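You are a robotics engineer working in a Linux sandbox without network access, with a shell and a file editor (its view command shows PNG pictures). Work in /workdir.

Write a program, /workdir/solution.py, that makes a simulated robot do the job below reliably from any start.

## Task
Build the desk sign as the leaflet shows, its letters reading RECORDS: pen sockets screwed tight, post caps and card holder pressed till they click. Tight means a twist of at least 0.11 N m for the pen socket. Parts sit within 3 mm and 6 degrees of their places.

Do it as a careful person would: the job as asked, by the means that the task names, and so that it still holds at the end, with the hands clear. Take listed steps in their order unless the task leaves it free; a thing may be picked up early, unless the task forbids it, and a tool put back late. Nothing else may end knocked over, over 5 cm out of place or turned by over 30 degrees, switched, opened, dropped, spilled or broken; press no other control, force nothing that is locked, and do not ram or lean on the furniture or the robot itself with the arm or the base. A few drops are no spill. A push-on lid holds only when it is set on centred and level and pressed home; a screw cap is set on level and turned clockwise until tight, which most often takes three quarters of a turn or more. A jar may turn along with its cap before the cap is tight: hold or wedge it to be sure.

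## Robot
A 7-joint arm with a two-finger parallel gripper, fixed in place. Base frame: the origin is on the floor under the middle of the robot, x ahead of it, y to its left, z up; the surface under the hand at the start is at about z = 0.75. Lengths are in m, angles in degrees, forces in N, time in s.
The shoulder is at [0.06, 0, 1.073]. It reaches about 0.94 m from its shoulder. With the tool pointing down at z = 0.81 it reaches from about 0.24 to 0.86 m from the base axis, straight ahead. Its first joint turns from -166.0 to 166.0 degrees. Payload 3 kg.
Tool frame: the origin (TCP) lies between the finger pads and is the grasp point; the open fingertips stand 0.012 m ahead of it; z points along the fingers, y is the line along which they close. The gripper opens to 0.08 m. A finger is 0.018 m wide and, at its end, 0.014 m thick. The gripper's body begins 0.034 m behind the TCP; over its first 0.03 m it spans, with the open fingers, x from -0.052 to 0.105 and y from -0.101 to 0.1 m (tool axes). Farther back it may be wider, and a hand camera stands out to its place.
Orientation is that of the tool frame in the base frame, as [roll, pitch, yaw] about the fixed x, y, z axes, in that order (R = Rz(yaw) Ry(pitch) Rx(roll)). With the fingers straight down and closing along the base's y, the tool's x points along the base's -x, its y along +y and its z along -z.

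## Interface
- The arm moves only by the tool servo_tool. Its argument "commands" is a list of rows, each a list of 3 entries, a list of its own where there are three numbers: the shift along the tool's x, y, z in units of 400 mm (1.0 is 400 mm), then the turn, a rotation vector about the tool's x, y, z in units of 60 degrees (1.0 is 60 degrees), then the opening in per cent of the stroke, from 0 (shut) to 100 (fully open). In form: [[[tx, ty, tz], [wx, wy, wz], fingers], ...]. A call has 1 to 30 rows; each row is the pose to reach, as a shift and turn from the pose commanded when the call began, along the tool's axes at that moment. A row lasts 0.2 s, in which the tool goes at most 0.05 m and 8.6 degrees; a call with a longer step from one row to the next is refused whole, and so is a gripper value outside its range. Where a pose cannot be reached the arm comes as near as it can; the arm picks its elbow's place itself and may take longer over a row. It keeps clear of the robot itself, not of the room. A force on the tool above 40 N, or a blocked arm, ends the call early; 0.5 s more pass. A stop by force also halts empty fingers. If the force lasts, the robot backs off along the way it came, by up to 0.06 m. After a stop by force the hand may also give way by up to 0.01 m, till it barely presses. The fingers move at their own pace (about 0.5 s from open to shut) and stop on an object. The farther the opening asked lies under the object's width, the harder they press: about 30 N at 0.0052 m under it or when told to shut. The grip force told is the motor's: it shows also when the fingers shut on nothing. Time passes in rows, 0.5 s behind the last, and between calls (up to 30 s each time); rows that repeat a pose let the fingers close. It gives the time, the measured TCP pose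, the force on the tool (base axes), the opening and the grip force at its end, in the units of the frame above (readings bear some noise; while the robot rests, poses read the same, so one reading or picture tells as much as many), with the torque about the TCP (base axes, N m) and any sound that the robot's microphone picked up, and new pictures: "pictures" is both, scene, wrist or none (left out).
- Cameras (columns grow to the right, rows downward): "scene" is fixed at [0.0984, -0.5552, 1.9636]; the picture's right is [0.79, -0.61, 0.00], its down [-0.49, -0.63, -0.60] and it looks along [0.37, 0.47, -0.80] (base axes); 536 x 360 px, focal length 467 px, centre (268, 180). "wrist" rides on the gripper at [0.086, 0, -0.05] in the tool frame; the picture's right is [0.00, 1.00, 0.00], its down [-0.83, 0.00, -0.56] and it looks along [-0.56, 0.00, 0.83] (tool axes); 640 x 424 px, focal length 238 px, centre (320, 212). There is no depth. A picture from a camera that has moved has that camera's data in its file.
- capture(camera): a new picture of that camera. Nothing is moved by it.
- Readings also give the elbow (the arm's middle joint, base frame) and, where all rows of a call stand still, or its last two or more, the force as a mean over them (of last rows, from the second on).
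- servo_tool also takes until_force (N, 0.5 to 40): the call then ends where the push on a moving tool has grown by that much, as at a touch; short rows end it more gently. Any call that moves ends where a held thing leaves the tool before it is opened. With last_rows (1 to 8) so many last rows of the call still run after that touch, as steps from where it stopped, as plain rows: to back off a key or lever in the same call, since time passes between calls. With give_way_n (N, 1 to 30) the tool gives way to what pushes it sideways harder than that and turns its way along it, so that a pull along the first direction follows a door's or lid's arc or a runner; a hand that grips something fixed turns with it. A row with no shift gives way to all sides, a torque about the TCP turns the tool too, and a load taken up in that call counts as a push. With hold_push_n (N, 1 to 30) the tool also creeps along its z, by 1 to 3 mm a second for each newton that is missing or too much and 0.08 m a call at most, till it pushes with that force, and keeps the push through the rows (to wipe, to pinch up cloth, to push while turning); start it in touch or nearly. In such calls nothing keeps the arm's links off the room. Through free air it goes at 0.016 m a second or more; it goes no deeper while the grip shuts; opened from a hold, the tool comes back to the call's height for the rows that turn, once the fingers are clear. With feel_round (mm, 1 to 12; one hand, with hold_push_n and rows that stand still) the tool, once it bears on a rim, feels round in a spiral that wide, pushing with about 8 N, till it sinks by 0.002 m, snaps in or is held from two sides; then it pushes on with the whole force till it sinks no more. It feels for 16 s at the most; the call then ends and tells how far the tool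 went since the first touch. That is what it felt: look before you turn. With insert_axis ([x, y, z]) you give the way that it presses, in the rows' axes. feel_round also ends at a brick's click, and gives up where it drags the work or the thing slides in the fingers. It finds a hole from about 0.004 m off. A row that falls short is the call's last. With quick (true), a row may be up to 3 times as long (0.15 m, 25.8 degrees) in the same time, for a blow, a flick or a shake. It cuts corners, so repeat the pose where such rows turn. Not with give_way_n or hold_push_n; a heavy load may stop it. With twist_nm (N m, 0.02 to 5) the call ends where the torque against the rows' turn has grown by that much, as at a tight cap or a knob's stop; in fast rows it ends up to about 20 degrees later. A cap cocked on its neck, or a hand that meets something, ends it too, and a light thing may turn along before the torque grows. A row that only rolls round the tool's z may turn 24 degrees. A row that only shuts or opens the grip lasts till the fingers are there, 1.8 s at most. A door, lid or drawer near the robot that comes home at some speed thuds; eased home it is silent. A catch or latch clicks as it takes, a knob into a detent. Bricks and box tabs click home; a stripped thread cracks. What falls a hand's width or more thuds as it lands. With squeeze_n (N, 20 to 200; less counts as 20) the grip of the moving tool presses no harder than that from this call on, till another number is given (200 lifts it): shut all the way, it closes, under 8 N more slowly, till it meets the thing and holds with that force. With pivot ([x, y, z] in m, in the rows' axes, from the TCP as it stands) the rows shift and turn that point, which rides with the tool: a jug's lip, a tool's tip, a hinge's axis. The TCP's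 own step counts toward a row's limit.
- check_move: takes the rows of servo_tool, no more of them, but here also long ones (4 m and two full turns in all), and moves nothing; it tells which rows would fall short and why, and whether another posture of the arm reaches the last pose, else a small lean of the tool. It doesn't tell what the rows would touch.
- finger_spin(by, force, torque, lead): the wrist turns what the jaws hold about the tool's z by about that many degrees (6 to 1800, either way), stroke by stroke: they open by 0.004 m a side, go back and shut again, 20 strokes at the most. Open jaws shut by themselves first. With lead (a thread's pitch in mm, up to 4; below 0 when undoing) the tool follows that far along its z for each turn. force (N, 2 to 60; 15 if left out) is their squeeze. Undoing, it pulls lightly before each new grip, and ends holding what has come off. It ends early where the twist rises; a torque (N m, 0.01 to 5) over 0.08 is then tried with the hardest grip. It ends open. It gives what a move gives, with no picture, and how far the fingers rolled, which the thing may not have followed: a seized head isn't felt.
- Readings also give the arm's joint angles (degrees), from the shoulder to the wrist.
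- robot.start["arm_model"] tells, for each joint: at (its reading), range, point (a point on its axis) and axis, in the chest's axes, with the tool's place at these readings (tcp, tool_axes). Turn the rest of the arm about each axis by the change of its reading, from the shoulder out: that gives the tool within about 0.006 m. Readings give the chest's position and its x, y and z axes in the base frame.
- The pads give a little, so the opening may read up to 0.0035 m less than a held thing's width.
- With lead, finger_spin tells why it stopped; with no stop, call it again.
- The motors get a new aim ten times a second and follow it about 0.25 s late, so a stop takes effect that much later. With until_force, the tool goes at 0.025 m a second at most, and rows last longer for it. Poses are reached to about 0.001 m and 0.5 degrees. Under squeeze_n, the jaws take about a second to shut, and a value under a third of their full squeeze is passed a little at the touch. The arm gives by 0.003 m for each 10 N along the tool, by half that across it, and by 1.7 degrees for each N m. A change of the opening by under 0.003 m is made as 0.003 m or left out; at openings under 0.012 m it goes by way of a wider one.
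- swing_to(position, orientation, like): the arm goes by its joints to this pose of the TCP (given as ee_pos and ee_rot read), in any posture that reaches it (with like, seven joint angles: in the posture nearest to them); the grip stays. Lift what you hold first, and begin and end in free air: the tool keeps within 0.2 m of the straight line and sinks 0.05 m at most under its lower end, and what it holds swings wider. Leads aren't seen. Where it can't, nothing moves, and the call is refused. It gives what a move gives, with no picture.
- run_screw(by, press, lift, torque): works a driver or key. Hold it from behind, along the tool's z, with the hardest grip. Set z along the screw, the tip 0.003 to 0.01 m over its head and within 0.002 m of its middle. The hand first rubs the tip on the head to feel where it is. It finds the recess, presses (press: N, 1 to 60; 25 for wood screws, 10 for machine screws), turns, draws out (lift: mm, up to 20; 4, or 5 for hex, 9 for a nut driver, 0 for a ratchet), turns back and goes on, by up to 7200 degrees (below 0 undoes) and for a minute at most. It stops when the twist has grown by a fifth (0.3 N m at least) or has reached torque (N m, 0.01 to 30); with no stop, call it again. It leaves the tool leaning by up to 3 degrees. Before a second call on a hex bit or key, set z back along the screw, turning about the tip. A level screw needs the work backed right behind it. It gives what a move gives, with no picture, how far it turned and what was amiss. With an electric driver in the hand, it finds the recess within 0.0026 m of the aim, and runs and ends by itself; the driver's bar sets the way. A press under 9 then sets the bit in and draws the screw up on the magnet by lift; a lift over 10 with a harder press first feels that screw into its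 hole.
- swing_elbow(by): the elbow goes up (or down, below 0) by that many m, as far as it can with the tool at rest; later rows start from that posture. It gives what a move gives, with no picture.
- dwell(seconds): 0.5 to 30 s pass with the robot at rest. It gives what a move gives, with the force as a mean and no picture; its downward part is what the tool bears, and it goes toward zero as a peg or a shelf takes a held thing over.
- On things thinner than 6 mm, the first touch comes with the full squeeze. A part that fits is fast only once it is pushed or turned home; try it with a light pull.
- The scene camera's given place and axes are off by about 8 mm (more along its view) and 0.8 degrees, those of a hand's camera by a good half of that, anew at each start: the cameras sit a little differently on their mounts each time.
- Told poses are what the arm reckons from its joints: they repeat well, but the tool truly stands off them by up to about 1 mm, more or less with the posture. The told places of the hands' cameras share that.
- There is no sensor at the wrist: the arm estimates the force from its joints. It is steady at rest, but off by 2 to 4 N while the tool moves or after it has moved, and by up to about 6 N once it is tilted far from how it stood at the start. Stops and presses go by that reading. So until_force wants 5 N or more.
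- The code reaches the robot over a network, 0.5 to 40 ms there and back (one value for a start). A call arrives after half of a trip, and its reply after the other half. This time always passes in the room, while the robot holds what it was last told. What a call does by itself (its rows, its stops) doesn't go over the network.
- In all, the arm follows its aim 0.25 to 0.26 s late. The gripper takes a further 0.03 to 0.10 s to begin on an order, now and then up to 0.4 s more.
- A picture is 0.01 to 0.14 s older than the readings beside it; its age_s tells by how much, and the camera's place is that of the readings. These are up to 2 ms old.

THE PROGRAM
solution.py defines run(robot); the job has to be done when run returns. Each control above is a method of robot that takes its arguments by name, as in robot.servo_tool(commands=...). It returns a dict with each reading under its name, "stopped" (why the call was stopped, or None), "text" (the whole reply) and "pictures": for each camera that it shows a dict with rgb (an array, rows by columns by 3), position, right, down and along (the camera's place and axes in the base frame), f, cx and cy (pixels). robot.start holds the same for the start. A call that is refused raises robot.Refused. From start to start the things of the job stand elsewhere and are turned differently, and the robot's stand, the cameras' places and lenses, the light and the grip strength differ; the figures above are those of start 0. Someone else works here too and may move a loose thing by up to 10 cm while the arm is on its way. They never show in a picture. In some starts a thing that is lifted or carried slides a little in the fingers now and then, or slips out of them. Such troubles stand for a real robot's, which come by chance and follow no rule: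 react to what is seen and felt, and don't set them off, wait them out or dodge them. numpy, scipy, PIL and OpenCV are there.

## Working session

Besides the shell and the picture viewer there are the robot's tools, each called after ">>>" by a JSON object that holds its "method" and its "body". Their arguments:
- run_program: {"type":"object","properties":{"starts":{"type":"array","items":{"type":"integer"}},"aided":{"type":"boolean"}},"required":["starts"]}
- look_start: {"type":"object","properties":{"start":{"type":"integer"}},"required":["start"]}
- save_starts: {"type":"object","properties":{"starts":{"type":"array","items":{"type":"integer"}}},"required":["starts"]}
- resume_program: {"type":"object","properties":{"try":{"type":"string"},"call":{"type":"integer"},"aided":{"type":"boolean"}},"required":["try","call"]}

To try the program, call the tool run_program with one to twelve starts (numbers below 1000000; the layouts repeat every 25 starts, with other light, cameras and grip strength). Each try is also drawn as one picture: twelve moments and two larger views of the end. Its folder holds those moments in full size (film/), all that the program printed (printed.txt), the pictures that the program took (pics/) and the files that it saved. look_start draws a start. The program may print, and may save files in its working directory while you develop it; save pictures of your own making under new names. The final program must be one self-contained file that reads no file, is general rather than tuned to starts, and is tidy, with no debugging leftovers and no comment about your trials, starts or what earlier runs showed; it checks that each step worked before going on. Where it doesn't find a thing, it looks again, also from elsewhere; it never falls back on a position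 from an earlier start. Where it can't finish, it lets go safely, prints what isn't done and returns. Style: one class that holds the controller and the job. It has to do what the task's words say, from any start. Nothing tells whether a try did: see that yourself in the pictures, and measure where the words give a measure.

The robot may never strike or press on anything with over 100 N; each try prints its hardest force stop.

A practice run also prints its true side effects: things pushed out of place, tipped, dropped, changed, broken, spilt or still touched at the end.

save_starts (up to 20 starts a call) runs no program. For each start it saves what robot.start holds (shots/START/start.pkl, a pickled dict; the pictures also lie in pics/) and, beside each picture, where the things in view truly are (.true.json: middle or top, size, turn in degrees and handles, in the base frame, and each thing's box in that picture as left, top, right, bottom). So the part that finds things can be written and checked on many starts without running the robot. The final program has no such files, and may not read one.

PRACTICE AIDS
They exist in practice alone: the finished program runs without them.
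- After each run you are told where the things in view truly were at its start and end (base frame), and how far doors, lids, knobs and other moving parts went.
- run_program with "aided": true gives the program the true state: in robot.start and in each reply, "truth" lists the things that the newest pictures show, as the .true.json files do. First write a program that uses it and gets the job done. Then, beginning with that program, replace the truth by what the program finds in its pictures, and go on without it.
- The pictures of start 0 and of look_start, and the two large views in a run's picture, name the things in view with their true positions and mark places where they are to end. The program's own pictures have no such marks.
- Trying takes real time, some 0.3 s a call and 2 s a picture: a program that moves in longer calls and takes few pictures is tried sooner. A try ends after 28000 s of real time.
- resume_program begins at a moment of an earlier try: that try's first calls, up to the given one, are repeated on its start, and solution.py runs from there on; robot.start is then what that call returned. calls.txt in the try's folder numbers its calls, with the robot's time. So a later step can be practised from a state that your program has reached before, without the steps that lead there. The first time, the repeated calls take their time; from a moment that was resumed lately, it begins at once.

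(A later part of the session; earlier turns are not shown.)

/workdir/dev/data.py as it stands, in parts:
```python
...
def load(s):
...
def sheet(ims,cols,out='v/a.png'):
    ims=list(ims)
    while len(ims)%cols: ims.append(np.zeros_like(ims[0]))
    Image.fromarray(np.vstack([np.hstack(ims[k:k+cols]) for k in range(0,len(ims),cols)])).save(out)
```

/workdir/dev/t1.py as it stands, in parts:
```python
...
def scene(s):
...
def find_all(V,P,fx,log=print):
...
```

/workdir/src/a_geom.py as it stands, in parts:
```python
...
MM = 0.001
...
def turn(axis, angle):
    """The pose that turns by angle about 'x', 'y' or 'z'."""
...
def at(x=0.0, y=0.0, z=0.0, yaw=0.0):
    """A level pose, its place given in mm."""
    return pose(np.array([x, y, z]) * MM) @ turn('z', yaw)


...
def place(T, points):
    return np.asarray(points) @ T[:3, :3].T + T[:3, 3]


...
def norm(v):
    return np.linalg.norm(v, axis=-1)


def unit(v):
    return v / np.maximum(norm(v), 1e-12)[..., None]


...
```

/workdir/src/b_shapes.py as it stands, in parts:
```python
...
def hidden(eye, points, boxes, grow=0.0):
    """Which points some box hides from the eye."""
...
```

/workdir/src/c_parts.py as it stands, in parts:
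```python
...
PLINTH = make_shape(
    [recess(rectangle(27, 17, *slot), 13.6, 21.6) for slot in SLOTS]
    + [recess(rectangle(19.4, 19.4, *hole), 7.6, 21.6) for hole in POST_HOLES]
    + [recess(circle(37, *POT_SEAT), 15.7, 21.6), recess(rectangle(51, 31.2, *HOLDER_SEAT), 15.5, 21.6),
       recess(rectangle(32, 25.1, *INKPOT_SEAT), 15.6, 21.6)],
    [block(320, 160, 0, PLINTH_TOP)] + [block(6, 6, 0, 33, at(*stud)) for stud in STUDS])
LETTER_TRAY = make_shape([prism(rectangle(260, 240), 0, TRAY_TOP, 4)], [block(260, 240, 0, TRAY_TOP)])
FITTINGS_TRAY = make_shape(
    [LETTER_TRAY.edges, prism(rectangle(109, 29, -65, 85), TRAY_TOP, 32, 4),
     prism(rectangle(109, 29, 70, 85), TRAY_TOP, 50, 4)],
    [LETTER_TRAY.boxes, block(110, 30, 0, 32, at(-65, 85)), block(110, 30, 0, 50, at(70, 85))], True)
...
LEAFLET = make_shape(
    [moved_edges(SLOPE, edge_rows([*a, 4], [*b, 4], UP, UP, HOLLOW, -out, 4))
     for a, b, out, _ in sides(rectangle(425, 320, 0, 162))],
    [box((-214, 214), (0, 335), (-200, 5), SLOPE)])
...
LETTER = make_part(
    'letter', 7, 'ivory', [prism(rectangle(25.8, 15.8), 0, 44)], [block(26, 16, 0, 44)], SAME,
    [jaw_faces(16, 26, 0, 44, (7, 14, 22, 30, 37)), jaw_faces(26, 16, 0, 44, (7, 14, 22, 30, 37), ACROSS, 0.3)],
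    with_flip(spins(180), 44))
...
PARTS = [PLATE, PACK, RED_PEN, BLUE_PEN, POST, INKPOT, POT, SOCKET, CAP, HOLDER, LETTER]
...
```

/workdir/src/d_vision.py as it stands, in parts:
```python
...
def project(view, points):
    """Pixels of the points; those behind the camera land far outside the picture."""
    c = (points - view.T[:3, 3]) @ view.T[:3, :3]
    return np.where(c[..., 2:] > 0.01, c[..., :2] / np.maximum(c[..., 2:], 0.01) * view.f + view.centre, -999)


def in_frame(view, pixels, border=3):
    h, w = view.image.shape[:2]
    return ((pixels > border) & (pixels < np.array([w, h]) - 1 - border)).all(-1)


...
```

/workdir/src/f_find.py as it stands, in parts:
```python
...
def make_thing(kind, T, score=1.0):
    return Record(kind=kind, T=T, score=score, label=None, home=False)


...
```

```bash
cd /workdir; cat src/e_arm.py src/f_find.py src/h_motion.py
```

```text
# ---------------------------------------------------------------- the arm

CAMERA = pose((0.086, 0, -0.05)) @ turn('y', -34.2) @ turn('z', 90)     # on the hand, as told
FINGERTIP, WIDE = 12 * MM, 80 * MM
HAND_BODY = np.vstack([
    box((-25, 25), (-102, 102), (-70, -34)), box((-33, 33), (-102, 102), (-105, -70)),
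    box((-45, 45), (-92, 92), (-155, -100)), box((-53, -20), (-32, 32), (-85, -43)),
    box((25, 85), (-9, 9), (-92, -58)), box((-17, 17), (-12, 12), (-28, 1), CAMERA)])


def finger_boxes(gap):
    inner = gap / 2 / MM
    return np.vstack([box((-wide, wide), (side * inner, side * (inner + thick)), z) for side in (-1, 1)
                      for wide, thick, z in ((9.5, 14.7, (-9, 12.3)), (11, 21, (-21, -9)), (11, 27, (-40, -21)))])


def arm_model(start):
    """The joints' axes and the tool's pose at the start readings, in the base frame."""
    model = start['arm_model']
    chest = pose(start['chest position'], Rotation.from_matrix(np.array(start['chest axes']).T).as_matrix())
    tool = pose(model['tcp'], Rotation.from_matrix(np.array(model['tool_axes']).T).as_matrix())
    axes = unit(np.array(model['axis'])) @ chest[:3, :3].T
    return Record(axes=axes, points=place(chest, model['point']), tool=chest @ tool,
                  skews=np.cross(axes[:, None], -np.eye(3)),
                  angles=np.array(model['at']), limits=np.array(model['range']).T)


def forward(arm, q):
    """For a stack of joint angles: the tool's poses, the joints' axes and points on them."""
    R, p = np.tile(np.eye(3), (len(q), 1, 1)), np.zeros((len(q), 3))
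    axes, points = [], []
    for angle, axis, K, point in zip(np.radians(q - arm.angles).T, arm.axes, arm.skews, arm.points):
        axes.append(R @ axis)
        points.append(R @ point + p)
        R = R @ (np.eye(3) + np.sin(angle)[:, None, None] * K + (1 - np.cos(angle))[:, None, None] * (K @ K))
        p = points[-1] - R @ point
    T = np.tile(np.eye(4), (len(q), 1, 1))
    T[:, :3, :3], T[:, :3, 3] = R, p
    return T @ arm.tool, np.stack(axes, 1), np.stack(points, 1)


def follow(arm, q, paths):
    """The joint angles along paths (step, path, 4, 4) with the least joint motion, and the miss."""
    q, trail, miss = np.array(q, float), [], 0.0
    for goals in paths:
        for _ in range(3):
            T, axes, points = forward(arm, q)
            error = np.c_[goals[:, :3, 3] - T[:, :3, 3],
                          0.5 * np.cross(T[:, :3, :3], goals[:, :3, :3], axis=1).sum(2)]
            J = np.concatenate([np.cross(axes, T[:, None, :3, 3] - points), axes], 2)
            step = (J @ np.linalg.solve(J.swapaxes(1, 2) @ J + 1e-4 * np.eye(6), error[..., None]))[..., 0]
            q = q + np.clip(np.degrees(step), -25, 25)
        trail.append(q)
        miss = np.maximum(miss, norm(error))
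    return np.array(trail), miss


def joint_room(arm, q):
    """How many degrees the joints are from their ends, and elbow and wrist from being straight."""
    room = np.minimum(q - arm.limits[0], arm.limits[1] - q).min(-1)
    return np.minimum(room, np.minimum(q[..., 3] - 30, q[..., 5] - 6))


def arm_clearance(arm, q, boxes):
    """The least gap of the forearm and wrist, taken as balls, to the boxes."""
    T, axes, points = forward(arm, q)
    elbow, wrist, side = points[:, 3], points[:, 4], axes[:, 5]
    balls = [(elbow, 0.10), ((elbow + wrist) / 2, 0.08), (0.25 * elbow + 0.75 * wrist, 0.10), (wrist, 0.075),
             (wrist + 0.075 * side, 0.06), (wrist - 0.075 * side, 0.06)]
    balls += [(T[:, :3, 3] - back * T[:, :3, 2], 0.056) for back in (0.17, 0.21, 0.25)]
    centres, radii = zip(*balls)
    return (point_gaps(np.stack(centres, 1), boxes).min(2) - radii).min(1)


def yaw_and_lean(T):
    """A hand pose as the yaw of the upright hand and the turn that then leans it."""
    axis = np.cross(-UP, T[:3, 2])
    lean = unit(axis) * np.arctan2(norm(axis), -T[2, 2])
    yaw = heading(-Rotation.from_rotvec(-lean).apply(T[:3, 0]))
    return yaw, turn('z', -yaw)[:3, :3] @ lean


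def blend(A, B, shares, long_way=False):
    """Poses between two poses of the hand: straight in place, even in yaw and in lean."""
    (yaw_a, lean_a), (yaw_b, lean_b) = yaw_and_lean(A), yaw_and_lean(B)
    swing = wrap(yaw_b - yaw_a)
    swing -= long_way * np.copysign(360, swing)
    shares = np.asarray(shares, float)[:, None]
    R = (Rotation.from_rotvec((yaw_a + shares * swing) * UP, degrees=True)
         * Rotation.from_rotvec(lean_a + shares * (lean_b - lean_a)) * Rotation.from_rotvec([0, np.pi, 0]))
    out = np.tile(np.eye(4), (len(shares), 1, 1))
    out[:, :3, :3], out[:, :3, 3] = R.as_matrix(), A[:3, 3] + shares * (B[:3, 3] - A[:3, 3])
    return out


def waypoints(A, B, long_way=False, stride=0.035, swing=7.0):
    """The poses from A (left out) to B, at most stride and swing apart."""
    rough = blend(A, B, np.linspace(0, 1, 9), long_way)
    angle = 8 * max(norm(turn_between(a, b)) for a, b in zip(rough, rough[1:]))
    count = max(1, int(np.ceil(max(norm(B[:3, 3] - A[:3, 3]) / stride, angle / swing))))
    return blend(A, B, np.arange(1, count + 1) / count, long_way)


def postures(arm, tools):
    """Joint angles for each tool pose with the elbow up, and how much room the joints have."""
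    paths, seeds = [], []
    for T in tools:
        bearing = heading(T[:3, 3] - arm.points[0])
        yaw = bearing + np.clip(wrap(yaw_and_lean(T)[0] - bearing - 45), -160, 160) + 45
        seeds.append([bearing, 25, 0, 120, 0, 35, bearing - yaw])
        paths.append(blend(hand(T[:3, 3], yaw), T, [0, 0, 0.2, 0.4, 0.6, 0.8, 1, 1]))
    paths = np.array(paths).swapaxes(0, 1)
    q = follow(arm, seeds, paths[:-1])[0][-1]
    trail, miss = follow(arm, q, paths[-1:])
    return trail[-1], np.where(miss < 0.002, joint_room(arm, trail[-1]), -99)


# ---------------------------------------------------------------- finding the parts

def make_thing(kind, T, score=1.0):
    return Record(kind=kind, T=T, score=score, label=None, home=False)


def middle(thing):
    return place(thing.T, thing.kind.centre)


def spun(T, centre, axis, angle):
    return nudged(T, np.r_[0, 0, 0, np.radians(angle) * np.asarray(axis)], centre)


def set_down(kind, T, point):
    """The pose with the axes of T that has the part's underside over the point."""
    T = pose(R=T[:3, :3])
    low = corners(moved_boxes(T, kind.boxes))[:, 2].min()
    return shifted(T, point - [*place(T, kind.centre)[:2], low])


def rests(kind):
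    """For each side that a part can lie on, its turns that look different."""
    if 'rests' not in kind.cache:
        groups, seen = [], np.zeros((0, 3, 3))
        for side in (np.eye(4), *(turn(axis, a) for axis in 'xy' for a in (90, -90)), turn('x', 180)):
            group = []
            for T in spins(10) @ side:
                if not (np.einsum('ij,nij->n', T[:3, :3], seen) > 2.98).any():
                    group.append(T)
                    seen = np.vstack([seen, (T @ kind.alike)[:, :3, :3]])
            groups += [group] * bool(group)
        kind.cache['rests'] = groups
    return kind.cache['rests']


def best_views(views, kind, T, blockers, count):
    """The nearest of the views that show most of a part."""
    centre = place(T, kind.centre)
    views = [view for view in views if in_frame(view, project(view, centre))]
    worth = [edges_in_view(kind, T, view, blockers, 40).share ** 2 / norm(view.T[:3, 3] - centre) for view in views]
    return [views[k] for k in np.argsort(worth)[::-1][:count] if worth[k] > 0.2 * max(worth)]


def likeness(kind, T, views, blockers):
    """How much the pictures look like the part at that pose, from 0 to 1."""
    match, fill, halo = [], [], []
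    for view in views:
        edges = edges_in_view(kind, T, view, blockers, 200)
        if len(edges.X):
            offset, clear = seek_edges(view, edges, 2)
            like, rim = paint(view, kind.colour), edges.inward != 0
            inner = project(view, 0.65 * edges.X + 0.35 * place(T, kind.centre))
            outer = edges.pixels - 4 * edges.inward[:, None] * edges.normal
            match.extend(np.minimum(1.5 * clear / (1 + (offset / 0.9) ** 2), 1))
            fill.extend(sample(like, inner[None])[0] / 255)
            halo.extend(sample(like, outer[None])[0][rim] / 255)
    if len(halo) < 12:
        return 0.0
    return np.mean(match) * min(np.mean(fill) / kind.fill, 1) * (1 - 0.7 * np.mean(halo))


def refined(kind, T, views, blockers):
    """The part fitted to the views: leaning as it does in T, unless it plainly doesn't."""
    level = fit(kind, T, views, blockers, LEVEL, (3, 3, 2, 2))[0]
    free = fit(kind, level, views, blockers, FREE, (3, 3, 3, 2, 2))[0]
    level, free = (make_thing(kind, U, likeness(kind, U, views, blockers)) for U in (level, free))
    return free if free.score > 1.15 * level.score else level


def colour_spots(kind, points, views, blockers):
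    """The points, laid out as a grid, at which the views agree on a patch of the part's colour."""
    total, weight = np.zeros(points.shape[:2]), np.zeros(points.shape[:2]) + 3
    for view in views:
        pixels = project(view, points)
        shows = in_frame(view, pixels) & (norm(points - view.T[:3, 3]) < 0.5)
        if shows.any():
            shows[shows] = in_sight(view, points[shows], blockers)
            near = shows * norm(points - view.T[:3, 3]) ** -2.0
            total, weight = total + near * sample(paint(view, kind.colour), pixels) / 255, weight + near
    agreed = cv2.GaussianBlur(total / weight, (0, 0), 1.5) / kind.fill
    agreed -= cv2.GaussianBlur(agreed, (0, 0), 10)
    peaks = (agreed >= cv2.dilate(agreed, np.ones((7, 7)))) & (agreed > 0.15)
    return points[peaks][np.argsort(-agreed[peaks])], np.sort(agreed[peaks])[::-1]


def guess_at(kind, spot, levels, views, blockers):
    """The likeliest poses of a part that rests near the spot on one of the levels."""
    views = best_views(views, kind, set_down(kind, np.eye(4), np.r_[spot[:2], max(levels)]), blockers, 4)
    shifts = grid(min(max(kind.size) / MM / 2, 20), 2, (np.array(levels) - levels[0]) / MM)
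    starts = [best_start(kind, [set_down(kind, T, np.r_[spot[:2], levels[0]]) for T in group], views, blockers, shifts)
              for group in rests(kind)]
    top = max(vote for _, vote in starts)
    return [refined(kind, T, views, blockers) for T, vote in starts if vote > max(0.8 * top, 0.15)]


def guess_leaning(kind, centre, views, blockers):
    """The likeliest poses of a part that has its middle near the centre and may lean any way."""
    views = best_views(views, kind, pose(centre - kind.centre), blockers, 3)
    starts, shifts = [], grid(12, 3, range(-12, 13, 3))
    for group, lean in itertools.product(rests(kind), (20, 40)):
        turns = [way @ turn('x', lean) @ way.T @ T for T in group[::2] for way in spins(45)]
        poses = [shifted(T, centre - place(T, kind.centre)) for T in turns]
        starts.append(best_start(kind, poses, views, blockers, shifts, 40))
    starts.sort(key=lambda start: -start[1])
    return [refined(kind, fit(kind, T, views, blockers, FREE, (6, 5, 4, 4))[0], views, blockers) for T, _ in starts[:4]]


def overlap(a, b):
    """Whether two things would be in one another."""
    if norm(middle(a) - middle(b)) > (norm(a.kind.size) + norm(b.kind.size)) / 2:
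        return False
    return clearance(moved_boxes(a.T, a.kind.boxes)[None], moved_boxes(b.T, b.kind.boxes), 0)[0] < -4 * MM

# ---------------------------------------------------------------- the controller and the job

class Trouble(Exception):
    """A step did not go as it should."""


class SignBuilder:
    def __init__(self, robot):
        self.robot = robot
        self.arm = arm_model(robot.start)
        self.note(robot.start)
        self.opening = WIDE                 # what the fingers were last told
        self.mount = np.eye(4)              # the camera's true pose, from its told one
        self.plinth = None
        self.fixtures = []                  # plinth, trays and leaflet
        self.things = []                    # the parts, as far as they are found
        self.held = None
        self.haze = 160                     # things that aren't known may stand this high (mm)

    # ------------------------------------------------------------ moving

    def note(self, reply):
        self.reply, self.gap = reply, reply['finger_gap']
        self.joints = np.array(reply['joint angles'])
        self.tool = pose(reply['ee_pos'], Rotation.from_euler('xyz', reply['ee_rot'], degrees=True).as_matrix())

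    def send(self, poses, **options):
        """One call that takes the hand through the poses; gives why it stopped early, if so."""
        steps = inverse(self.tool) @ np.array(poses)
        turns = Rotation.from_matrix(steps[:, :3, :3]).as_rotvec(degrees=True)
        rows = [[(step[:3, 3] / 0.4).tolist(), (angle / 60).tolist(), float(100 * self.opening / WIDE)]
                for step, angle in zip(steps, turns)]
        self.note(self.robot.servo_tool(commands=rows, **options))
        return self.reply['stopped']

    def settle(self, goal, within, tries=2):
        """Takes up what the hand is off its goal."""
        for _ in range(tries):
            if norm((goal - self.tool)[:3, 3]) > within or norm(turn_between(self.tool, goal)) > within / (2 * MM):
                self.send([*waypoints(self.tool, goal), goal])

    def follow_path(self, path):
        for k in range(0, len(path), 22):
            some = path[k:k + 22]
            if self.send([*some, some[-1]]):
                raise Trouble(f"the arm was {self.reply['stopped']}")
            if norm((some[-1] - self.tool)[:3, 3]) > 15 * MM:
                raise Trouble('the arm fell short')

    def rise(self, by, stride=0.02):
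        self.follow_path(waypoints(self.tool, shifted(self.tool, by * UP), stride=stride))

    def world(self, *left_out):
        """The boxes of everything that stands on the desk."""
        things = [t for t in self.fixtures + self.things if not any(t is o for o in (self.held, *left_out))]
        return np.vstack([moved_boxes(self.plinth, SURROUNDINGS)]
                         + [moved_boxes(t.T, t.kind.boxes) for t in things])

    def route(self, goal):
        """The lowest way up, across and down to the goal that is clear and within the joints' range."""
        world, movers = self.world(), [HAND_BODY, finger_boxes(max(self.gap, self.opening))]
        if self.held:
            movers.append(moved_boxes(self.held.in_hand, self.held.kind.boxes))
        movers = np.vstack(movers)
        if norm((goal - self.tool)[:2, 3]) > 0.12:
            world = np.vstack([world, block(3000, 3000, 0, self.haze, self.plinth)])
        lowest = max(goal[2, 3], self.tool[2, 3])
        for height in lowest + np.array([0, 1, 2, 3, 4, 5, 6, 8, 10, 13, 16, 20]) * 0.015:
            a, b = (shifted(T, (height - T[2, 3]) * UP) for T in (self.tool, goal))
            upright = [hand(T[:3, 3], yaw_and_lean(T)[0]) for T in (a, b)]
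            for long_way, stops in itertools.product((False, True), ([a, b], [a, *upright, b])):
                across = np.vstack([waypoints(p, q, long_way and 2 * k + 2 == len(stops), 0.015)
                                    for k, (p, q) in enumerate(zip(stops, stops[1:]))])
                if clearance(moved_boxes(across, movers), world, 8 * MM).min() < 8 * MM:
                    continue
                legs = [waypoints(p, q, long_way and 2 * k == len(stops))
                        for k, (p, q) in enumerate(zip([self.tool, *stops], [*stops, goal]))
                        if not np.allclose(p, q, atol=1e-4)]
                path = np.vstack(legs or [goal[None]])
                trail, miss = follow(self.arm, [self.joints], path[:, None])
                room = joint_room(self.arm, np.vstack([self.joints, trail[:, 0]]))
                if (miss < 0.003 and room.min() >= min(2, room[0] - 0.5)
                        and arm_clearance(self.arm, trail[:, 0], self.world()).min() > 0):
                    return path
        return None

    def raise_elbow(self):
        """Brings the elbow back up where it has drifted aside."""
        upright = postures(self.arm, [self.tool])[0]
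        sunk = forward(self.arm, upright)[2][0, 3, 2] - forward(self.arm, self.joints[None])[2][0, 3, 2]
        if sunk > 0.015:
            self.note(self.robot.swing_elbow(by=float(sunk)))

    def travel(self, goal, within=2 * MM):
        path = self.route(goal)
        if path is None:
            home = self.plinth @ hand((0, -0.2, 0.25), 90)
            detour = self.route(home)
            if detour is not None:
                self.follow_path(detour)
            self.raise_elbow()
            path = self.route(goal)
        if path is None:
            raise Trouble('the arm has no clear way there')
        top = len(path) - 1 - path[::-1, 2, 3].round(4).argmax()
        far = norm((goal - self.tool)[:2, 3]) > 0.05 or norm(turn_between(self.tool, goal)) > 20
        if far:
            self.follow_path(path[:top + 1])
            self.raise_elbow()
            path = waypoints(self.tool, goal) if top + 1 < len(path) else []
        self.follow_path(path)
        self.settle(goal, within)

    def strain(self, tools, opening, world, wanted=4 * MM, least=0.5 * MM):
        """What each pose of the hand costs: the more the tighter it is, and no end if it can't be had."""
        cost = np.full(len(tools), np.inf)
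        fingers = clearance(moved_boxes(tools, finger_boxes(opening)), world, wanted)
        free = np.flatnonzero(fingers > least)
        body = clearance(moved_boxes(tools[free], HAND_BODY), world, wanted + 11 * MM)
        free, body = free[body > max(least, MM)], body[body > max(least, MM)]
        if len(free):
            q, room = postures(self.arm, tools[free])
            above = follow(self.arm, q, [tools[free] + pose(0.05 * k * UP) - np.eye(4) for k in (1, 2)])[0][-1]
            room = np.minimum(room, joint_room(self.arm, above))
            tight = 4 * (1 - fingers[free] / wanted) ** 2 + 4 * (1 - body / (wanted + 11 * MM)) ** 2
            cost[free] = np.where((room > 4) & (arm_clearance(self.arm, q, world) > 0.01),
                                  tight + 2 * np.maximum(1 - room / 20, 0) ** 2, np.inf)
        return cost

    # ------------------------------------------------------------ looking

    def snap(self):
        view = make_view(self.robot.capture(camera='wrist')['pictures']['wrist'], self.tool, self.gap)
        view.T = view.told @ self.mount
        return view

    def look_at(self, point, eye, yaw=None, tilt=-15):
        """A picture of the point from the eye, or from as near to it as the hand gets."""
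        inward = unit((self.arm.points[0] - eye) * [1, 1, 0])
        moves = np.array([back * inward + up * UP for back in (0, 0.03, 0.06, 0.1, 0.15)
                          for up in (0, 0.025, 0.05, 0.08, 0.12)])
        now = yaw_and_lean(self.tool)[0] if yaw is None else yaw
        angles = np.array(list(itertools.product(range(-180, 180, 15), range(-30, 31, 15))))
        tools = np.tile([hand((0, 0, 0), now + a, b) for a, b in angles], (len(moves), 1, 1, 1))
        tools[..., :3, 3] = eye + moves[:, None] - (tools @ CAMERA)[..., :3, 3]
        sight = unit(np.einsum('mi,maij->maj', point - eye - moves, (tools @ CAMERA)[..., :3, :3]))
        cost = (norm(moves)[:, None] / 0.03 + (norm(sight - unit(np.array([0, -0.15, 1]))) / 0.4) ** 4
                + np.abs(angles[:, 0]) / (120 if yaw is None else 30) + np.abs(angles[:, 1] - tilt) / 30)
        world = self.world()
        cost += 5 * np.array([hidden(eye + move, point[None], world, -2 * MM) for move in moves])
        order = np.argsort(cost.ravel())[:1500]
        tools, cost = tools.reshape(-1, 4, 4)[order], cost.ravel()[order]
        world = np.vstack([world, block(3000, 3000, 0, self.haze - 40, self.plinth)])
        best = (np.inf, None)
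        for k in range(0, len(cost), 50):
            if cost[k] < best[0]:
                total = cost[k:k + 50] + self.strain(tools[k:k + 50], WIDE, world, 20 * MM, 10 * MM)
                best = min(best, (total.min(), k + total.argmin()), key=lambda pair: pair[0])
        if best[1] is None:
            raise Trouble('the hand cannot get a look there')
        self.opening = WIDE
        self.travel(tools[best[1]], 6 * MM)
        return self.snap()

    def look_near(self, frame, point, eye, **how):
        """As look_at, with the places in mm in some frame."""
        return self.look_at(place(frame, np.array(point) * MM), place(frame, np.array(eye) * MM), **how)
```

```bash
cd /workdir; cat dev/survey_job.py dev/data.py dev/t1.py dev/fake.py
```

```text
import pickle, time
def sites(picture):
    view = make_view(picture)
    line = np.arange(-1.1, 1.105, 0.01)
    X = np.stack(np.meshgrid(0.3 + line, line, [DESK + 0.015], indexing='ij'), -1)[:, :, 0]
    im = sample(view.image, project(view, X))
    warm = im[..., 0] - im[..., 2]
    warm = np.clip((warm / np.percentile(warm[im.any(-1)], 97) - 0.2) / 0.3, 0, 1).astype(np.float32)
    g = np.arange(-50, 51) * 10.; best = []
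    for yaw in range(-180, 180, 3):
        c, s = np.cos(np.radians(yaw)), np.sin(np.radians(yaw))
        u = g[:, None] * c + g[None] * s; v = -g[:, None] * s + g[None] * c
        K = np.zeros(u.shape, np.float32)
        for (u0, u1, v0, v1, w) in ((-440, -210, -95, 130, 1), (205, 445, -95, 130, 1), (-155, 155, -80, 75, -1), (-450, 450, -200, -120, -1), (-520, -460, -100, 130, -.3)):
            m = (u > u0) & (u < u1) & (v > v0) & (v < v1); K[m] = w / m.sum()
        S = cv2.filter2D(warm, -1, K, borderType=cv2.BORDER_CONSTANT)
        S[(X[..., 1] * c - X[..., 0] * s) < 0.2] = -9
        i = np.unravel_index(S.argmax(), S.shape); best.append((S[i], yaw, X[i]))
    _, yaw, p = max(best, key=lambda b: b[0])
    return pose([p[0], p[1], DESK]) @ turn('z', yaw)

class Dev(SignBuilder):
    def snap(s):
        r = s.robot.capture(camera='wrist')
        s.shots.append(dict(pic=r['pictures']['wrist'], tool=s.tool, q=s.joints, truth=r.get('truth'), tag=s.tag))
        v = make_view(r['pictures']['wrist'], s.tool, s.gap); v.T = v.told @ s.mount
        return v
    def run(s):
        s.shots = []; s.tag = 'first'; t0 = time.process_time()
        P = s.plinth = sites(s.robot.start['pictures']['scene'])
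        s.fixtures = [Record(kind=LEAFLET, T=P @ at(-10, 120))]
        front = heading(P[:3, 1])
        v = s.look_near(P, (0, 0, 20), (0, -100, 270), yaw=front, tilt=0)
        sh = grid(70, 2)
        c = [(edge_votes(PLINTH, P @ turn('z', a), [v], NO_BOXES, sh, 1.0, 200), a) for a in range(-10, 11, 1)]
        sc, a = max(c, key=lambda b: b[0].max()); P = shifted(P @ turn('z', a), sh[sc.argmax()])
        P, m, n = fit(PLINTH, P, [v], NO_BOXES, LEVEL); s.plinth = P
        s.fixtures = [Record(kind=LEAFLET, T=P @ at(-10, 140))]; s.tag = 'cal'; V = [v]
        for eye, yaw, tilt in (((0, -150, 170), 0, 15), ((-90, -50, 200), -70, 0), ((0, -30, 230), 0, -30), ((90, -50, 200), 70, 0), ((20, 20, 220), 150, -15)):
            V.append(s.look_near(P, (0, -25, 20), eye, yaw=front + yaw, tilt=tilt))
        P, s.mount = fit_mount(PLINTH, P, V, s.mount, (12, 10, 8, 6, 4, 3, 2, 2, 2)); s.plinth = P; s.tag = 'survey'
        for point, eye in SURVEY:
            try: s.look_near(P, point + (0,), eye + (270,))
            except Trouble as e: print(point, e)
        print(' '.join(str(np.round(place(inverse(P), (x['tool'] @ CAMERA)[:3, 3]) * 100).astype(int)).replace(' ', ',').replace(',,', ',') for x in s.shots[6:]), round(time.process_time() - t0), s.reply['time_s'])
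        pickle.dump(s.shots, open('shots.pkl', 'wb'))
SURVEY = [((0, -170), (0, -230)), ((-230, -130), (-200, -230)), ((-380, -90), (-400, -200)), ((-380, 80), (-410, 0)), ((-380, 170), (-390, 180)), ((-280, 170), (-280, 170)), ((-260, 50), (-230, -10)),
          ((260, 50), (230, -10)), ((280, 190), (270, 180)), ((380, 190), (380, 190)), ((380, 60), (410, 0)), ((380, -90), (400, -190)), ((230, -110), (200, -200))]
def run(robot):
    Dev(robot).run()
import sys,pickle,json,glob,time,os
for f in sorted(glob.glob('src/[a-g]_*.py')): exec(compile(open(f).read(),f,'exec'))
from PIL import Image
FILES={int(f.split('start')[1].split('/')[0]):f for f in sorted(glob.glob('runs/00[678]_start*/shots.pkl'))}
STARTS=sorted(FILES)
def truths(S_):
    out={}
    for x in S_:
        for t in x['truth'] or []: out[(t['name'],tuple(t.get('centre',t.get('top'))))]=t
    return [t for t in out.values() if 'size' in t]
def load(s):
    S_=pickle.load(open(FILES[s],'rb')); V=[make_view(x['pic'],x['tool'],0.08) for x in S_]; TR=truths(S_)
    c=f'v/cal_{FILES[s].split("/")[1]}.pkl'
    if not os.path.exists(c):
        P=[t for t in TR if t['name']=='sign plinth'][0]; T0=pose([*P['centre'][:2],.75])@turn('z',P['yaw'])
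        g=grid(14,1); m=pose(V[0].told[:3,:3].T@-g[votes(PLINTH,T0,V[:1],NO_BOXES,g,200).argmax()])
        pickle.dump(fit_mount(PLINTH,T0,[v for v,x in zip(V,S_) if x['tag']!='survey'],m,(10,8,6,5,4,3,2,2,2)),open(c,'wb'))
    P,m=pickle.load(open(c,'rb'))
    for v,x in zip(V,S_): v.T=v.told@m; v.raw=x['pic']['rgb']; v.tag=x['tag']
    return V,P,TR
def crop(v,X,half,size=320,gam=.8,image=None):
    c=project(v,np.array(X)); d=norm(np.array(X)-v.T[:3,3]); h=half*MM*v.f/d; s=size/2/h
    M=np.array([[-s,0,size/2+s*c[0]],[0,-s,size/2+s*c[1]]])
    im=cv2.warpAffine(v.raw if image is None else image,M,(size,size),flags=cv2.INTER_CUBIC).clip(0,255)
    return (255*(im/255)**gam).astype(np.uint8),M
def draw(sh,T,v,size=200,blockers=NO_BOXES,text='',half=None):
    im,M=crop(v,place(T,sh.centre),half or norm(sh.size)/MM*.6,size)
    X,px=edges_in_view(sh,T,v,blockers)[:2]
    for p in px: cv2.circle(im,tuple(np.round(M@[*p,1]).astype(int).tolist()),0 if size<250 else 1,(255,0,255),-1)
    cv2.putText(im,text,(2,12),0,.42,(0,255,255)); return im
def sheet(ims,cols,out='v/a.png'):
    ims=list(ims)
    while len(ims)%cols: ims.append(np.zeros_like(ims[0]))
    Image.fromarray(np.vstack([np.hstack(ims[k:k+cols]) for k in range(0,len(ims),cols)])).save(out)
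exec(open('dev/data.py').read())
def draw(sh,T,v,size=200,blockers=NO_BOXES,text='',half=None):
    im,M=crop(v,place(T,sh.centre),half or norm(sh.size)/MM*.6,size)
    for p in edges_in_view(sh,T,v,blockers).pixels: cv2.circle(im,tuple(np.round(M@[*p,1]).astype(int).tolist()),0 if size<250 else 1,(255,0,255),-1)
    cv2.putText(im,text,(2,12),0,.42,(0,255,255)); return im
def scene(s):
    V,P,TR=load(s); V=[v for v in V if v.tag=='survey']; fx=[make_thing(PLINTH,P)]
    for kind,T,free in ((LETTER_TRAY,at(-325,15),LEVEL),(FITTINGS_TRAY,at(325,15),LEVEL),(LEAFLET,at(-10,152),LEVEL)):
        U,vote=best_start(kind,[P@T@turn('z',a) for a in np.arange(-15,15.1,1.5)],V,NO_BOXES,grid(36,3),60)
        U,m=fit(kind,U,V,NO_BOXES,free,(5,4,3,2,2)); fx.append(make_thing(kind,U,m))
    X=np.vstack([place(t.T,grid(100,20,(14,))) for t in fx[1:3]])
    c=np.vstack([sample(v.rgb,project(v,X)[None])[0][in_sight(v,X,NO_BOXES)] for v in V]); g=WOOD/np.median(c,0)
    for v in V: v.gains=g
    return V,P,TR,fx
def level_of(fx,X,grow=0):
    z=np.full(X.shape[:-1],fx[0].T[2,3])
    for t,h in zip(fx[:3],(22,14,14)):
        z=np.where((abs(place(inverse(t.T),X))[...,:2]<t.kind.size[:2]/2+grow).all(-1),np.maximum(z,t.T[2,3]+h*MM),z)
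    return z
def find_all(V,P,fx,log=print):
    things=[]
    def world(): return np.vstack([moved_boxes(P,SURROUNDINGS[1:])]+[moved_boxes(t.T,t.kind.boxes) for t in fx+things])
    def take(cands,least):
        for t in sorted(cands,key=lambda t:-t.score):
            if t.score>least and sum(o.kind is t.kind for o in things)<t.kind.count and not any(overlap(t,o) for o in things): things.append(t); t.ok=True
    allc=[]; W=world(); c=[]
    for tray,kind,T in BERTHS:
        T=fx[1+tray].T@T; vs=best_views(V,kind,T,W,5); c.append(refined(kind,T,vs,W))
    take(c,.3); allc+=c
    x,y=np.meshgrid(np.arange(-530,500,4),np.arange(-340,330,4)); X=place(P,np.dstack([x,y,0*x])*MM); X[...,2]=level_of(fx,X)+7*MM
    W=world(); c=[]
    for kind in PARTS:
        left=kind.count-sum(o.kind is kind for o in things)
        if left:
            spots,val=colour_spots(kind,X,V,W)
            for p,a in list(zip(spots,val))[:left+4]:
                lv=sorted({float(level_of(fx,p,g)) for g in (-.015,0,.015)})
                for t in guess_at(kind,p,lv,V,W): t.val=a; c.append(t)
    take(c,.45); allc+=c; W=world()
    for kind in PARTS:
        if kind.count-sum(o.kind is kind for o in things):
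            for t in sorted([t for t in c if t.kind is kind and not any(overlap(t,o) for o in things)],key=lambda t:-t.score)[:2]:
                c2=guess_leaning(kind,middle(t),V,W)
                for u in c2: u.val=0
                log('leaning',kind.name,round(t.score,2),[round(u.score,2) for u in c2]); take(c2,.45); allc+=c2
    return things,allc,world()
if __name__=='__main__':
    ims=[]
    for s in map(int,sys.argv[1:]):
        t0=time.time(); V,P,TR,fx=scene(s); t1=time.time()
        things,allc,W=find_all(V,P,fx)
        msg=[]
        for t in TR:
            if t['name']=='sign plinth': continue
            o=min(things,key=lambda o:norm(middle(o)-t['centre'])); e=(middle(o)-t['centre'])/MM
            if norm(e)>4: msg.append((t['name'],np.round(e).tolist()))
        rej=[t for t in sorted(allc,key=lambda t:-t.score) if not hasattr(t,'ok') and t.score>.3 and not any(overlap(t,o) for o in things)]
        print(s,'t %.0f'%(time.time()-t0),'low',' '.join(f'{t.kind.name[-6:]}:{t.score:.2f}' for t in things if t.score<.55),'| missing',[k.name for k in PARTS if sum(o.kind is k for o in things)<k.count],msg,'| rej',' '.join(f'{t.kind.name[-6:]}:{t.score:.2f}' for t in rej),flush=True)
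        for t in [t for t in things if t.score<.5 or .1<abs(t.T[2,2])<.995]+[t for t in rej if t.score>.38]:
            ims.append(draw(t.kind,t.T,best_views(V,t.kind,t.T,W[:8],1)[0],150,text=f'{s} {t.kind.name[-6:]} {t.score:.2f}'+('' if hasattr(t,'ok') else ' X')))
    sheet(ims,10,f'v/t{sys.argv[1]}.png')
"""A kinematic stand-in for the robot, to catch plain errors."""
import pickle, numpy as np
def make(M, start):
    class Fake:
        class Refused(Exception): pass
        def __init__(s):
            s.start=pickle.load(open(f'shots/{start}/start.pkl','rb')); s.arm=M.arm_model(s.start); s.q=np.array(s.start['joint angles']); s.gap=.08; s.n=0
            s.T=M.forward(s.arm,s.q[None])[0][0]
        def reply(s):
            s.n+=1
            return {'ee_pos':s.T[:3,3],'ee_rot':M.Rotation.from_matrix(s.T[:3,:3]).as_euler('xyz',degrees=True),'joint angles':s.q,'finger_gap':s.gap,'stopped':None,'time_s':s.n,'text':''}
        def servo_tool(s,commands,**k):
            P=np.array([s.T@M.pose(np.array(c[0])*.4,M.Rotation.from_rotvec(np.array(c[1])*60,degrees=True).as_matrix()) for c in commands]); assert len(P)<=30
            for a,b in zip([s.T,*P],P): assert M.norm((a-b)[:3,3])<.05 and M.norm(M.turn_between(a,b))<8.6,(a,b)
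            s.q=M.follow(s.arm,[s.q],P[:,None])[0][-1,0]; s.T=P[-1]; return s.reply()
        def swing_elbow(s,by): s.q=M.postures(s.arm,[s.T])[0][0]; print('elbow',round(by,3)); return s.reply()
        def capture(s,camera): return {'pictures':{'wrist':s.start['pictures']['wrist']}}
    return Fake()
```

```bash
cd /workdir; ls runs/004_start0/pics | head -80; cat shots/0/*scene*.true.json 2>/dev/null | head -50; ls shots/0 shots/0/*
```

```text
000_scene.json
000_scene.png
000_wrist.json
000_wrist.png
006_wrist.json
006_wrist.png
010_wrist.json
010_wrist.png
015_wrist.json
015_wrist.png
019_wrist.json
019_wrist.png
024_wrist.json
024_wrist.png
029_wrist.json
029_wrist.png
033_wrist.json
033_wrist.png
038_wrist.json
038_wrist.png
043_wrist.json
043_wrist.png
048_wrist.json
048_wrist.png
052_wrist.json
052_wrist.png
057_wrist.json
057_wrist.png
061_wrist.json
061_wrist.png
066_wrist.json
066_wrist.png
071_wrist.json
071_wrist.png
076_wrist.json
076_wrist.png
080_wrist.json
080_wrist.png
085_wrist.json
085_wrist.png
090_wrist.json
090_wrist.png
095_wrist.json
095_wrist.png
100_wrist.json
100_wrist.png
105_wrist.json
105_wrist.png
110_wrist.json
110_wrist.png
115_wrist.json
115_wrist.png
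119_wrist.json
119_wrist.png
124_wrist.json
124_wrist.png
129_wrist.json
129_wrist.png
133_wrist.json
133_wrist.png
138_wrist.json
138_wrist.png
142_wrist.json
142_wrist.png
147_wrist.json
147_wrist.png
152_wrist.json
152_wrist.png
156_wrist.json
156_wrist.png
161_wrist.json
161_wrist.png
165_wrist.json
165_wrist.png
170_wrist.json
170_wrist.png
174_wrist.json
174_wrist.png
179_wrist.json
179_wrist.png
shots/0/start.pkl

shots/0:
pics
start.pkl

shots/0/pics:
000_scene.json
000_scene.png
000_scene.true.json
000_wrist.json
000_wrist.png
000_wrist.true.json
```

View /workdir/start0/pics/000_scene.png

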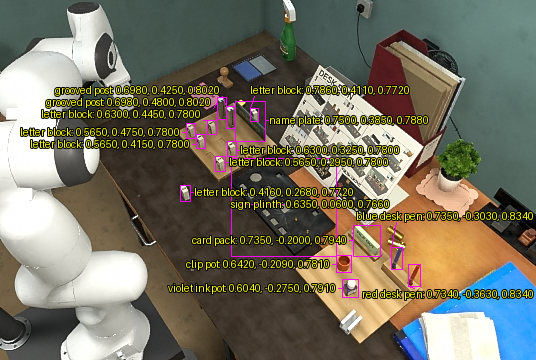

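```bash
cd /workdir; cat dev/mont.py; python - <<'E'
from PIL import Image
import glob,numpy as np
f=sorted(glob.glob('runs/004_start0/pics/*_wrist.png'))
ims=[Image.open(x).rotate(180).resize((320,212)) for x in f]
W=Image.new('RGB',(320*6,212*7))
for k,i in enumerate(ims): W.paste(i,(320*(k%6),212*(k//6)))
W.save('v/m.png'); print(len(f))
E
```

```text
import sys
from PIL import Image, ImageDraw
def mont(files, out, cols=2, scale=1.0, crop=None):
    ims=[Image.open(f).convert('RGB') for f in files]
    if crop: ims=[i.crop(crop) for i in ims]
    ims=[i.resize((int(i.width*scale),int(i.height*scale)),Image.LANCZOS) for i in ims]
    w=max(i.width for i in ims);h=max(i.height for i in ims)
    W=Image.new('RGB',(w*cols,h*((len(ims)+cols-1)//cols)))
    for k,i in enumerate(ims):
        ImageDraw.Draw(i).text((3,3),files[k].split('/')[-1],fill=(255,255,0))
        W.paste(i,((k%cols)*w,(k//cols)*h))
    W.save(out)
if __name__=='__main__':
    a=sys.argv[1:]
    crop=None
    if a[0].startswith('crop='): crop=tuple(map(int,a.pop(0)[5:].split(',')))
    mont(a[2:],'v/m.png',int(a[0]),float(a[1]),crop)
44
```

View /workdir/v/m.png

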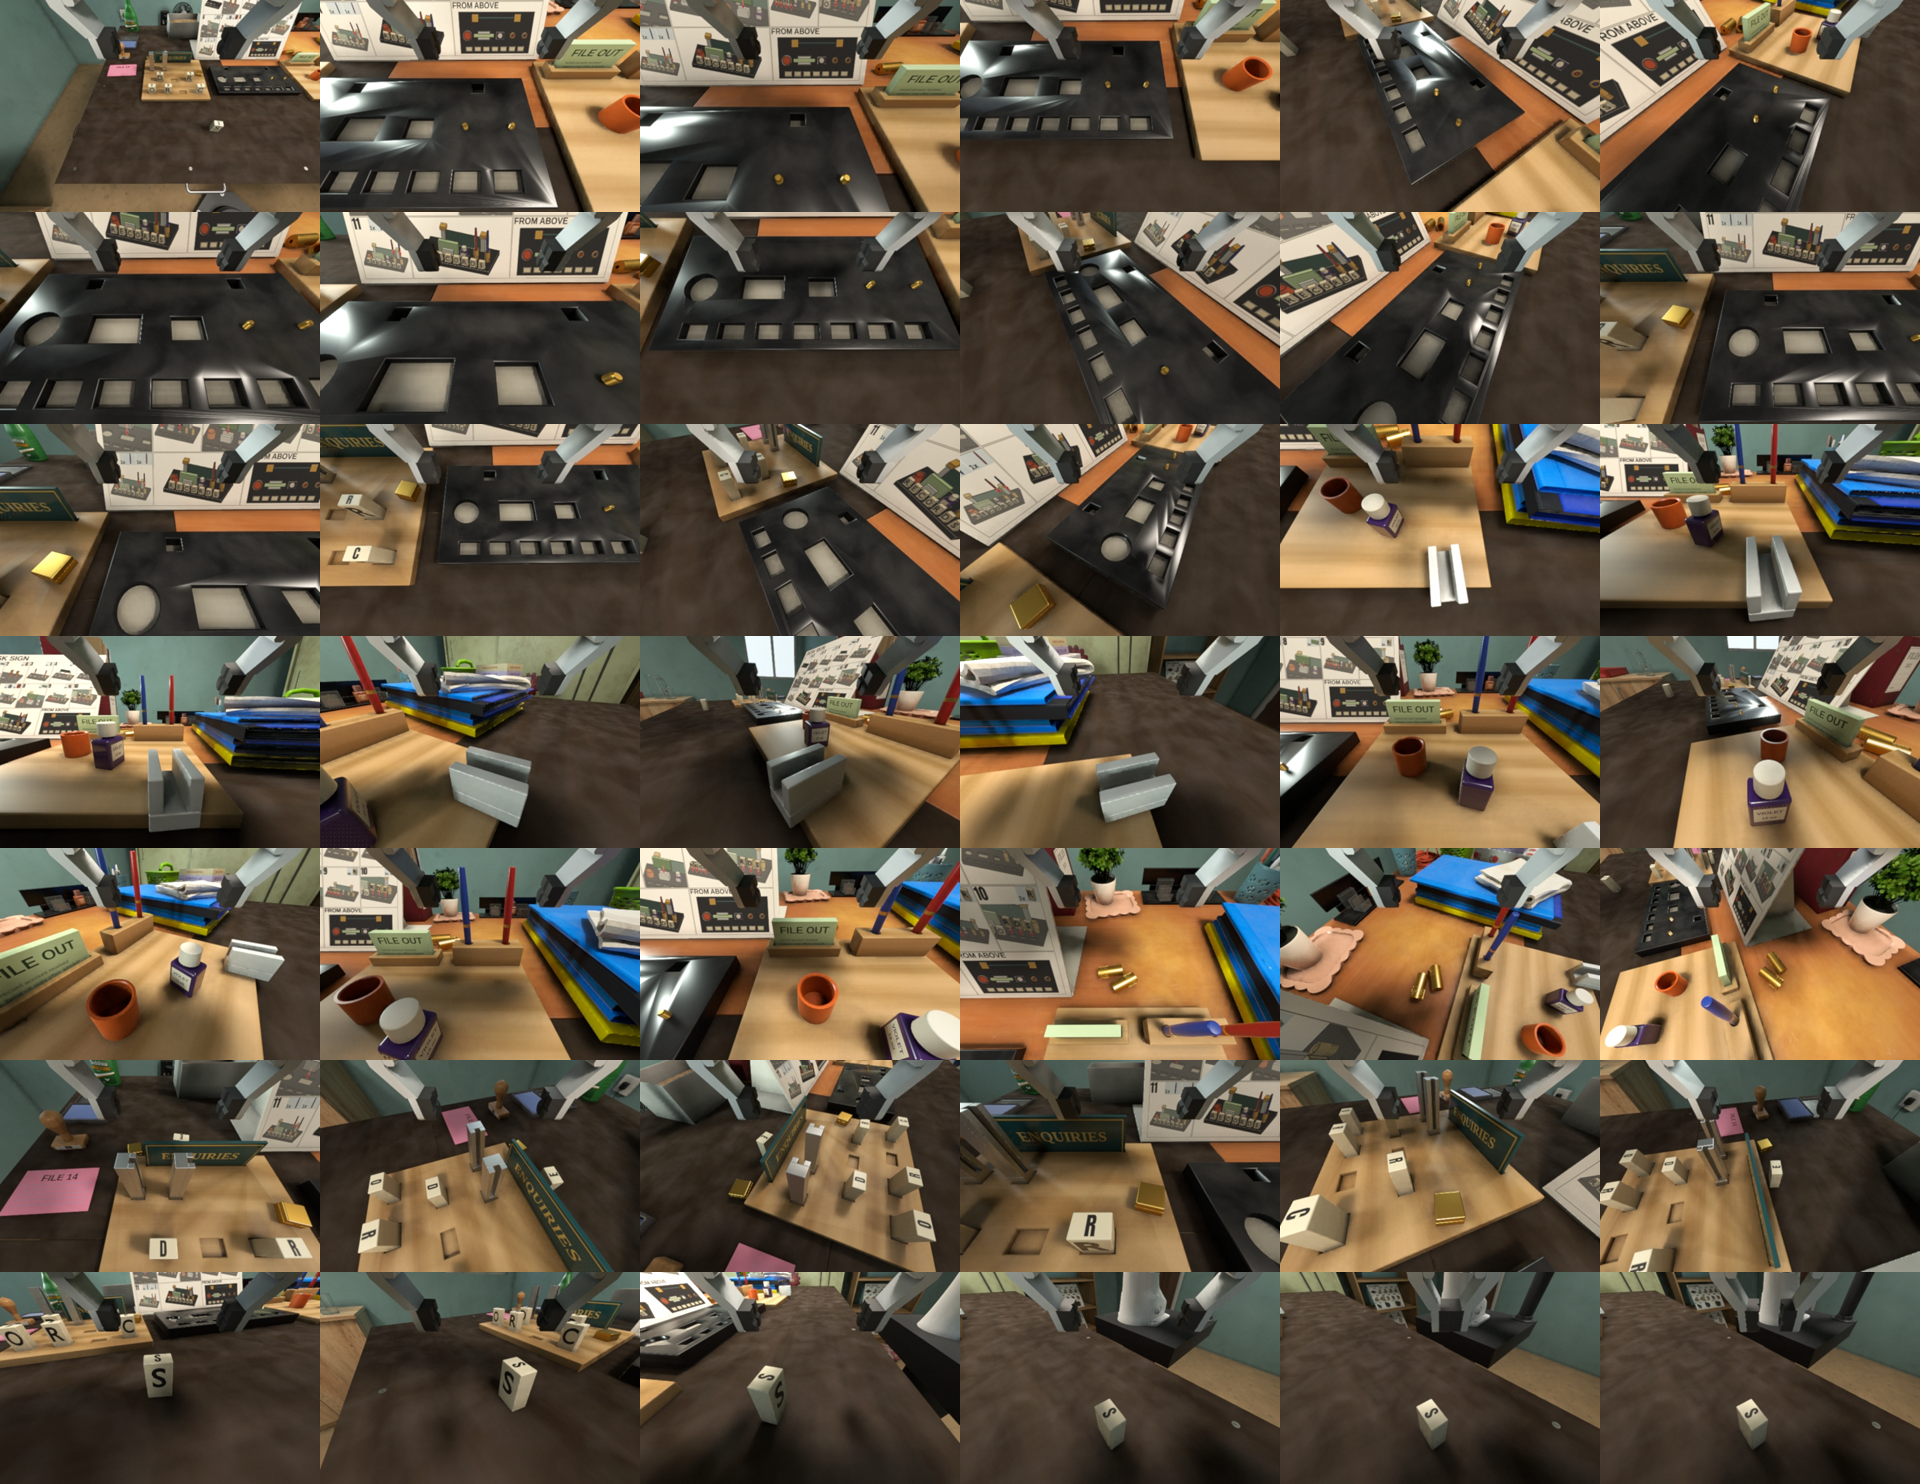

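```bash
cd /workdir; cat > dev/cache_things.py <<'E'
src=open('dev/t1.py').read().split("if __name__")[0]; exec(src)
for s in map(int,sys.argv[1:]):
    V,P,TR,fx=scene(s); things,allc,W=find_all(V,P,fx,lambda *a:0)
    pickle.dump(dict(P=P,fx=[t.T for t in fx],gains=V[0].gains,things=[(t.kind.name,t.T,t.score) for t in things]),open(f'v/things{s}.pkl','wb'))
E
export OMP_NUM_THREADS=1; (python dev/cache_things.py 0 1 2 3 4 5 6 7 8 9 10 &  python dev/cache_things.py 11 13 14 15 17 18 19 20 21 23 24; wait); ls v/things*; python - <<'E'
import pickle
S=pickle.load(open('/workdir/runs/007_start13/shots.pkl','rb'))
print(S[7]['truth'][:3]); print(S[7]['pic'].keys())
E
```

```text
v/things0.pkl
v/things1.pkl
v/things10.pkl
v/things11.pkl
v/things13.pkl
v/things14.pkl
v/things15.pkl
v/things17.pkl
v/things18.pkl
v/things19.pkl
v/things2.pkl
v/things20.pkl
v/things21.pkl
v/things23.pkl
v/things24.pkl
v/things3.pkl
v/things4.pkl
v/things5.pkl
v/things6.pkl
v/things7.pkl
v/things8.pkl
v/things9.pkl
[{'name': 'sign plinth', 'centre': [0.635, -0.04, 0.766], 'size': [0.32, 0.16, 0.033], 'yaw': -90.0, 'tilt': 0, 'foot_top_z': [0.75, 0.783]}, {'name': 'letter block', 'centre': [0.565, 0.315, 0.78], 'size': [0.026, 0.016, 0.044], 'yaw': -90.0, 'tilt': 0, 'foot_top_z': [0.758, 0.802]}, {'name': 'letter block', 'centre': [0.791, 0.283, 0.772], 'size': [0.026, 0.016, 0.044], 'yaw': 171.0, 'tilt': 0, 'foot_top_z': [0.75, 0.794]}]
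dict_keys(['position', 'right', 'down', 'along', 'f', 'cx', 'cy', 'age_s', 'rgb'])
```

```bash
cd /workdir; cat > dev/faces.py <<'E'
src=open('dev/t1.py').read().split("if __name__")[0]; exec(src)
KIND={k.name:k for k in PARTS}
def cached(s):
    V,P,TR=load(s); c=pickle.load(open(f'v/things{s}.pkl','rb')); V=[v for v in V if v.tag=='survey']
    for v in V: v.gains=c['gains']
    fx=[make_thing(k,T) for k,T in zip((PLINTH,LETTER_TRAY,FITTINGS_TRAY,LEAFLET),c['fx'])]
    th=[make_thing(KIND[n],T,sc) for n,T,sc in c['things']]
    return V,P,TR,fx,th
def face(view,T,F,w,h,px=.5):
    x,y=np.meshgrid((np.arange(int(w/px))+.5)*px-w/2,h/2-(np.arange(int(h/px))+.5)*px)
    X=place(T@F,np.dstack([x,y,0*x])*MM); return cv2.remap(view.rgb,project(view,X).astype(np.float32),None,cv2.INTER_CUBIC)
def res(view,T,F):
    U=T@F; d=view.T[:3,3]-U[:3,3]; return unit(d)@U[:3,2]*(view.f*MM/norm(d))**2 if in_frame(view,project(view,U[:3,3]),20) and not hidden(view.T[:3,3],U[None,:3,3],view.fingers,.015)[0] else 0
FRONT=at(0,-7.9,22)@turn('x',90); TOP=at(0,0,44)
if __name__=='__main__':
    S_=[]
    import json
    V,P,TR,fx,th=cached(0)
    rows=[]
    for s in (0,1,2,13,14,15):
        V,P,TR,fx,th=cached(s); row=[]
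        for t in th:
            if t.kind is LETTER:
                a=face(max(V,key=lambda v:res(v,t.T,TOP)),t.T,TOP,26,16,.25); b=face(max(V,key=lambda v:res(v,t.T,FRONT)),t.T,FRONT,26,44,.25)
                row.append(np.pad(np.vstack([a,b]),((2,2),(2,2),(0,0))))
        while len(row)<7: row.append(0*row[0])
        rows+=row
    sheet(rows,14)
E
OMP_NUM_THREADS=1 python dev/faces.py
```

```text
(no output)
```

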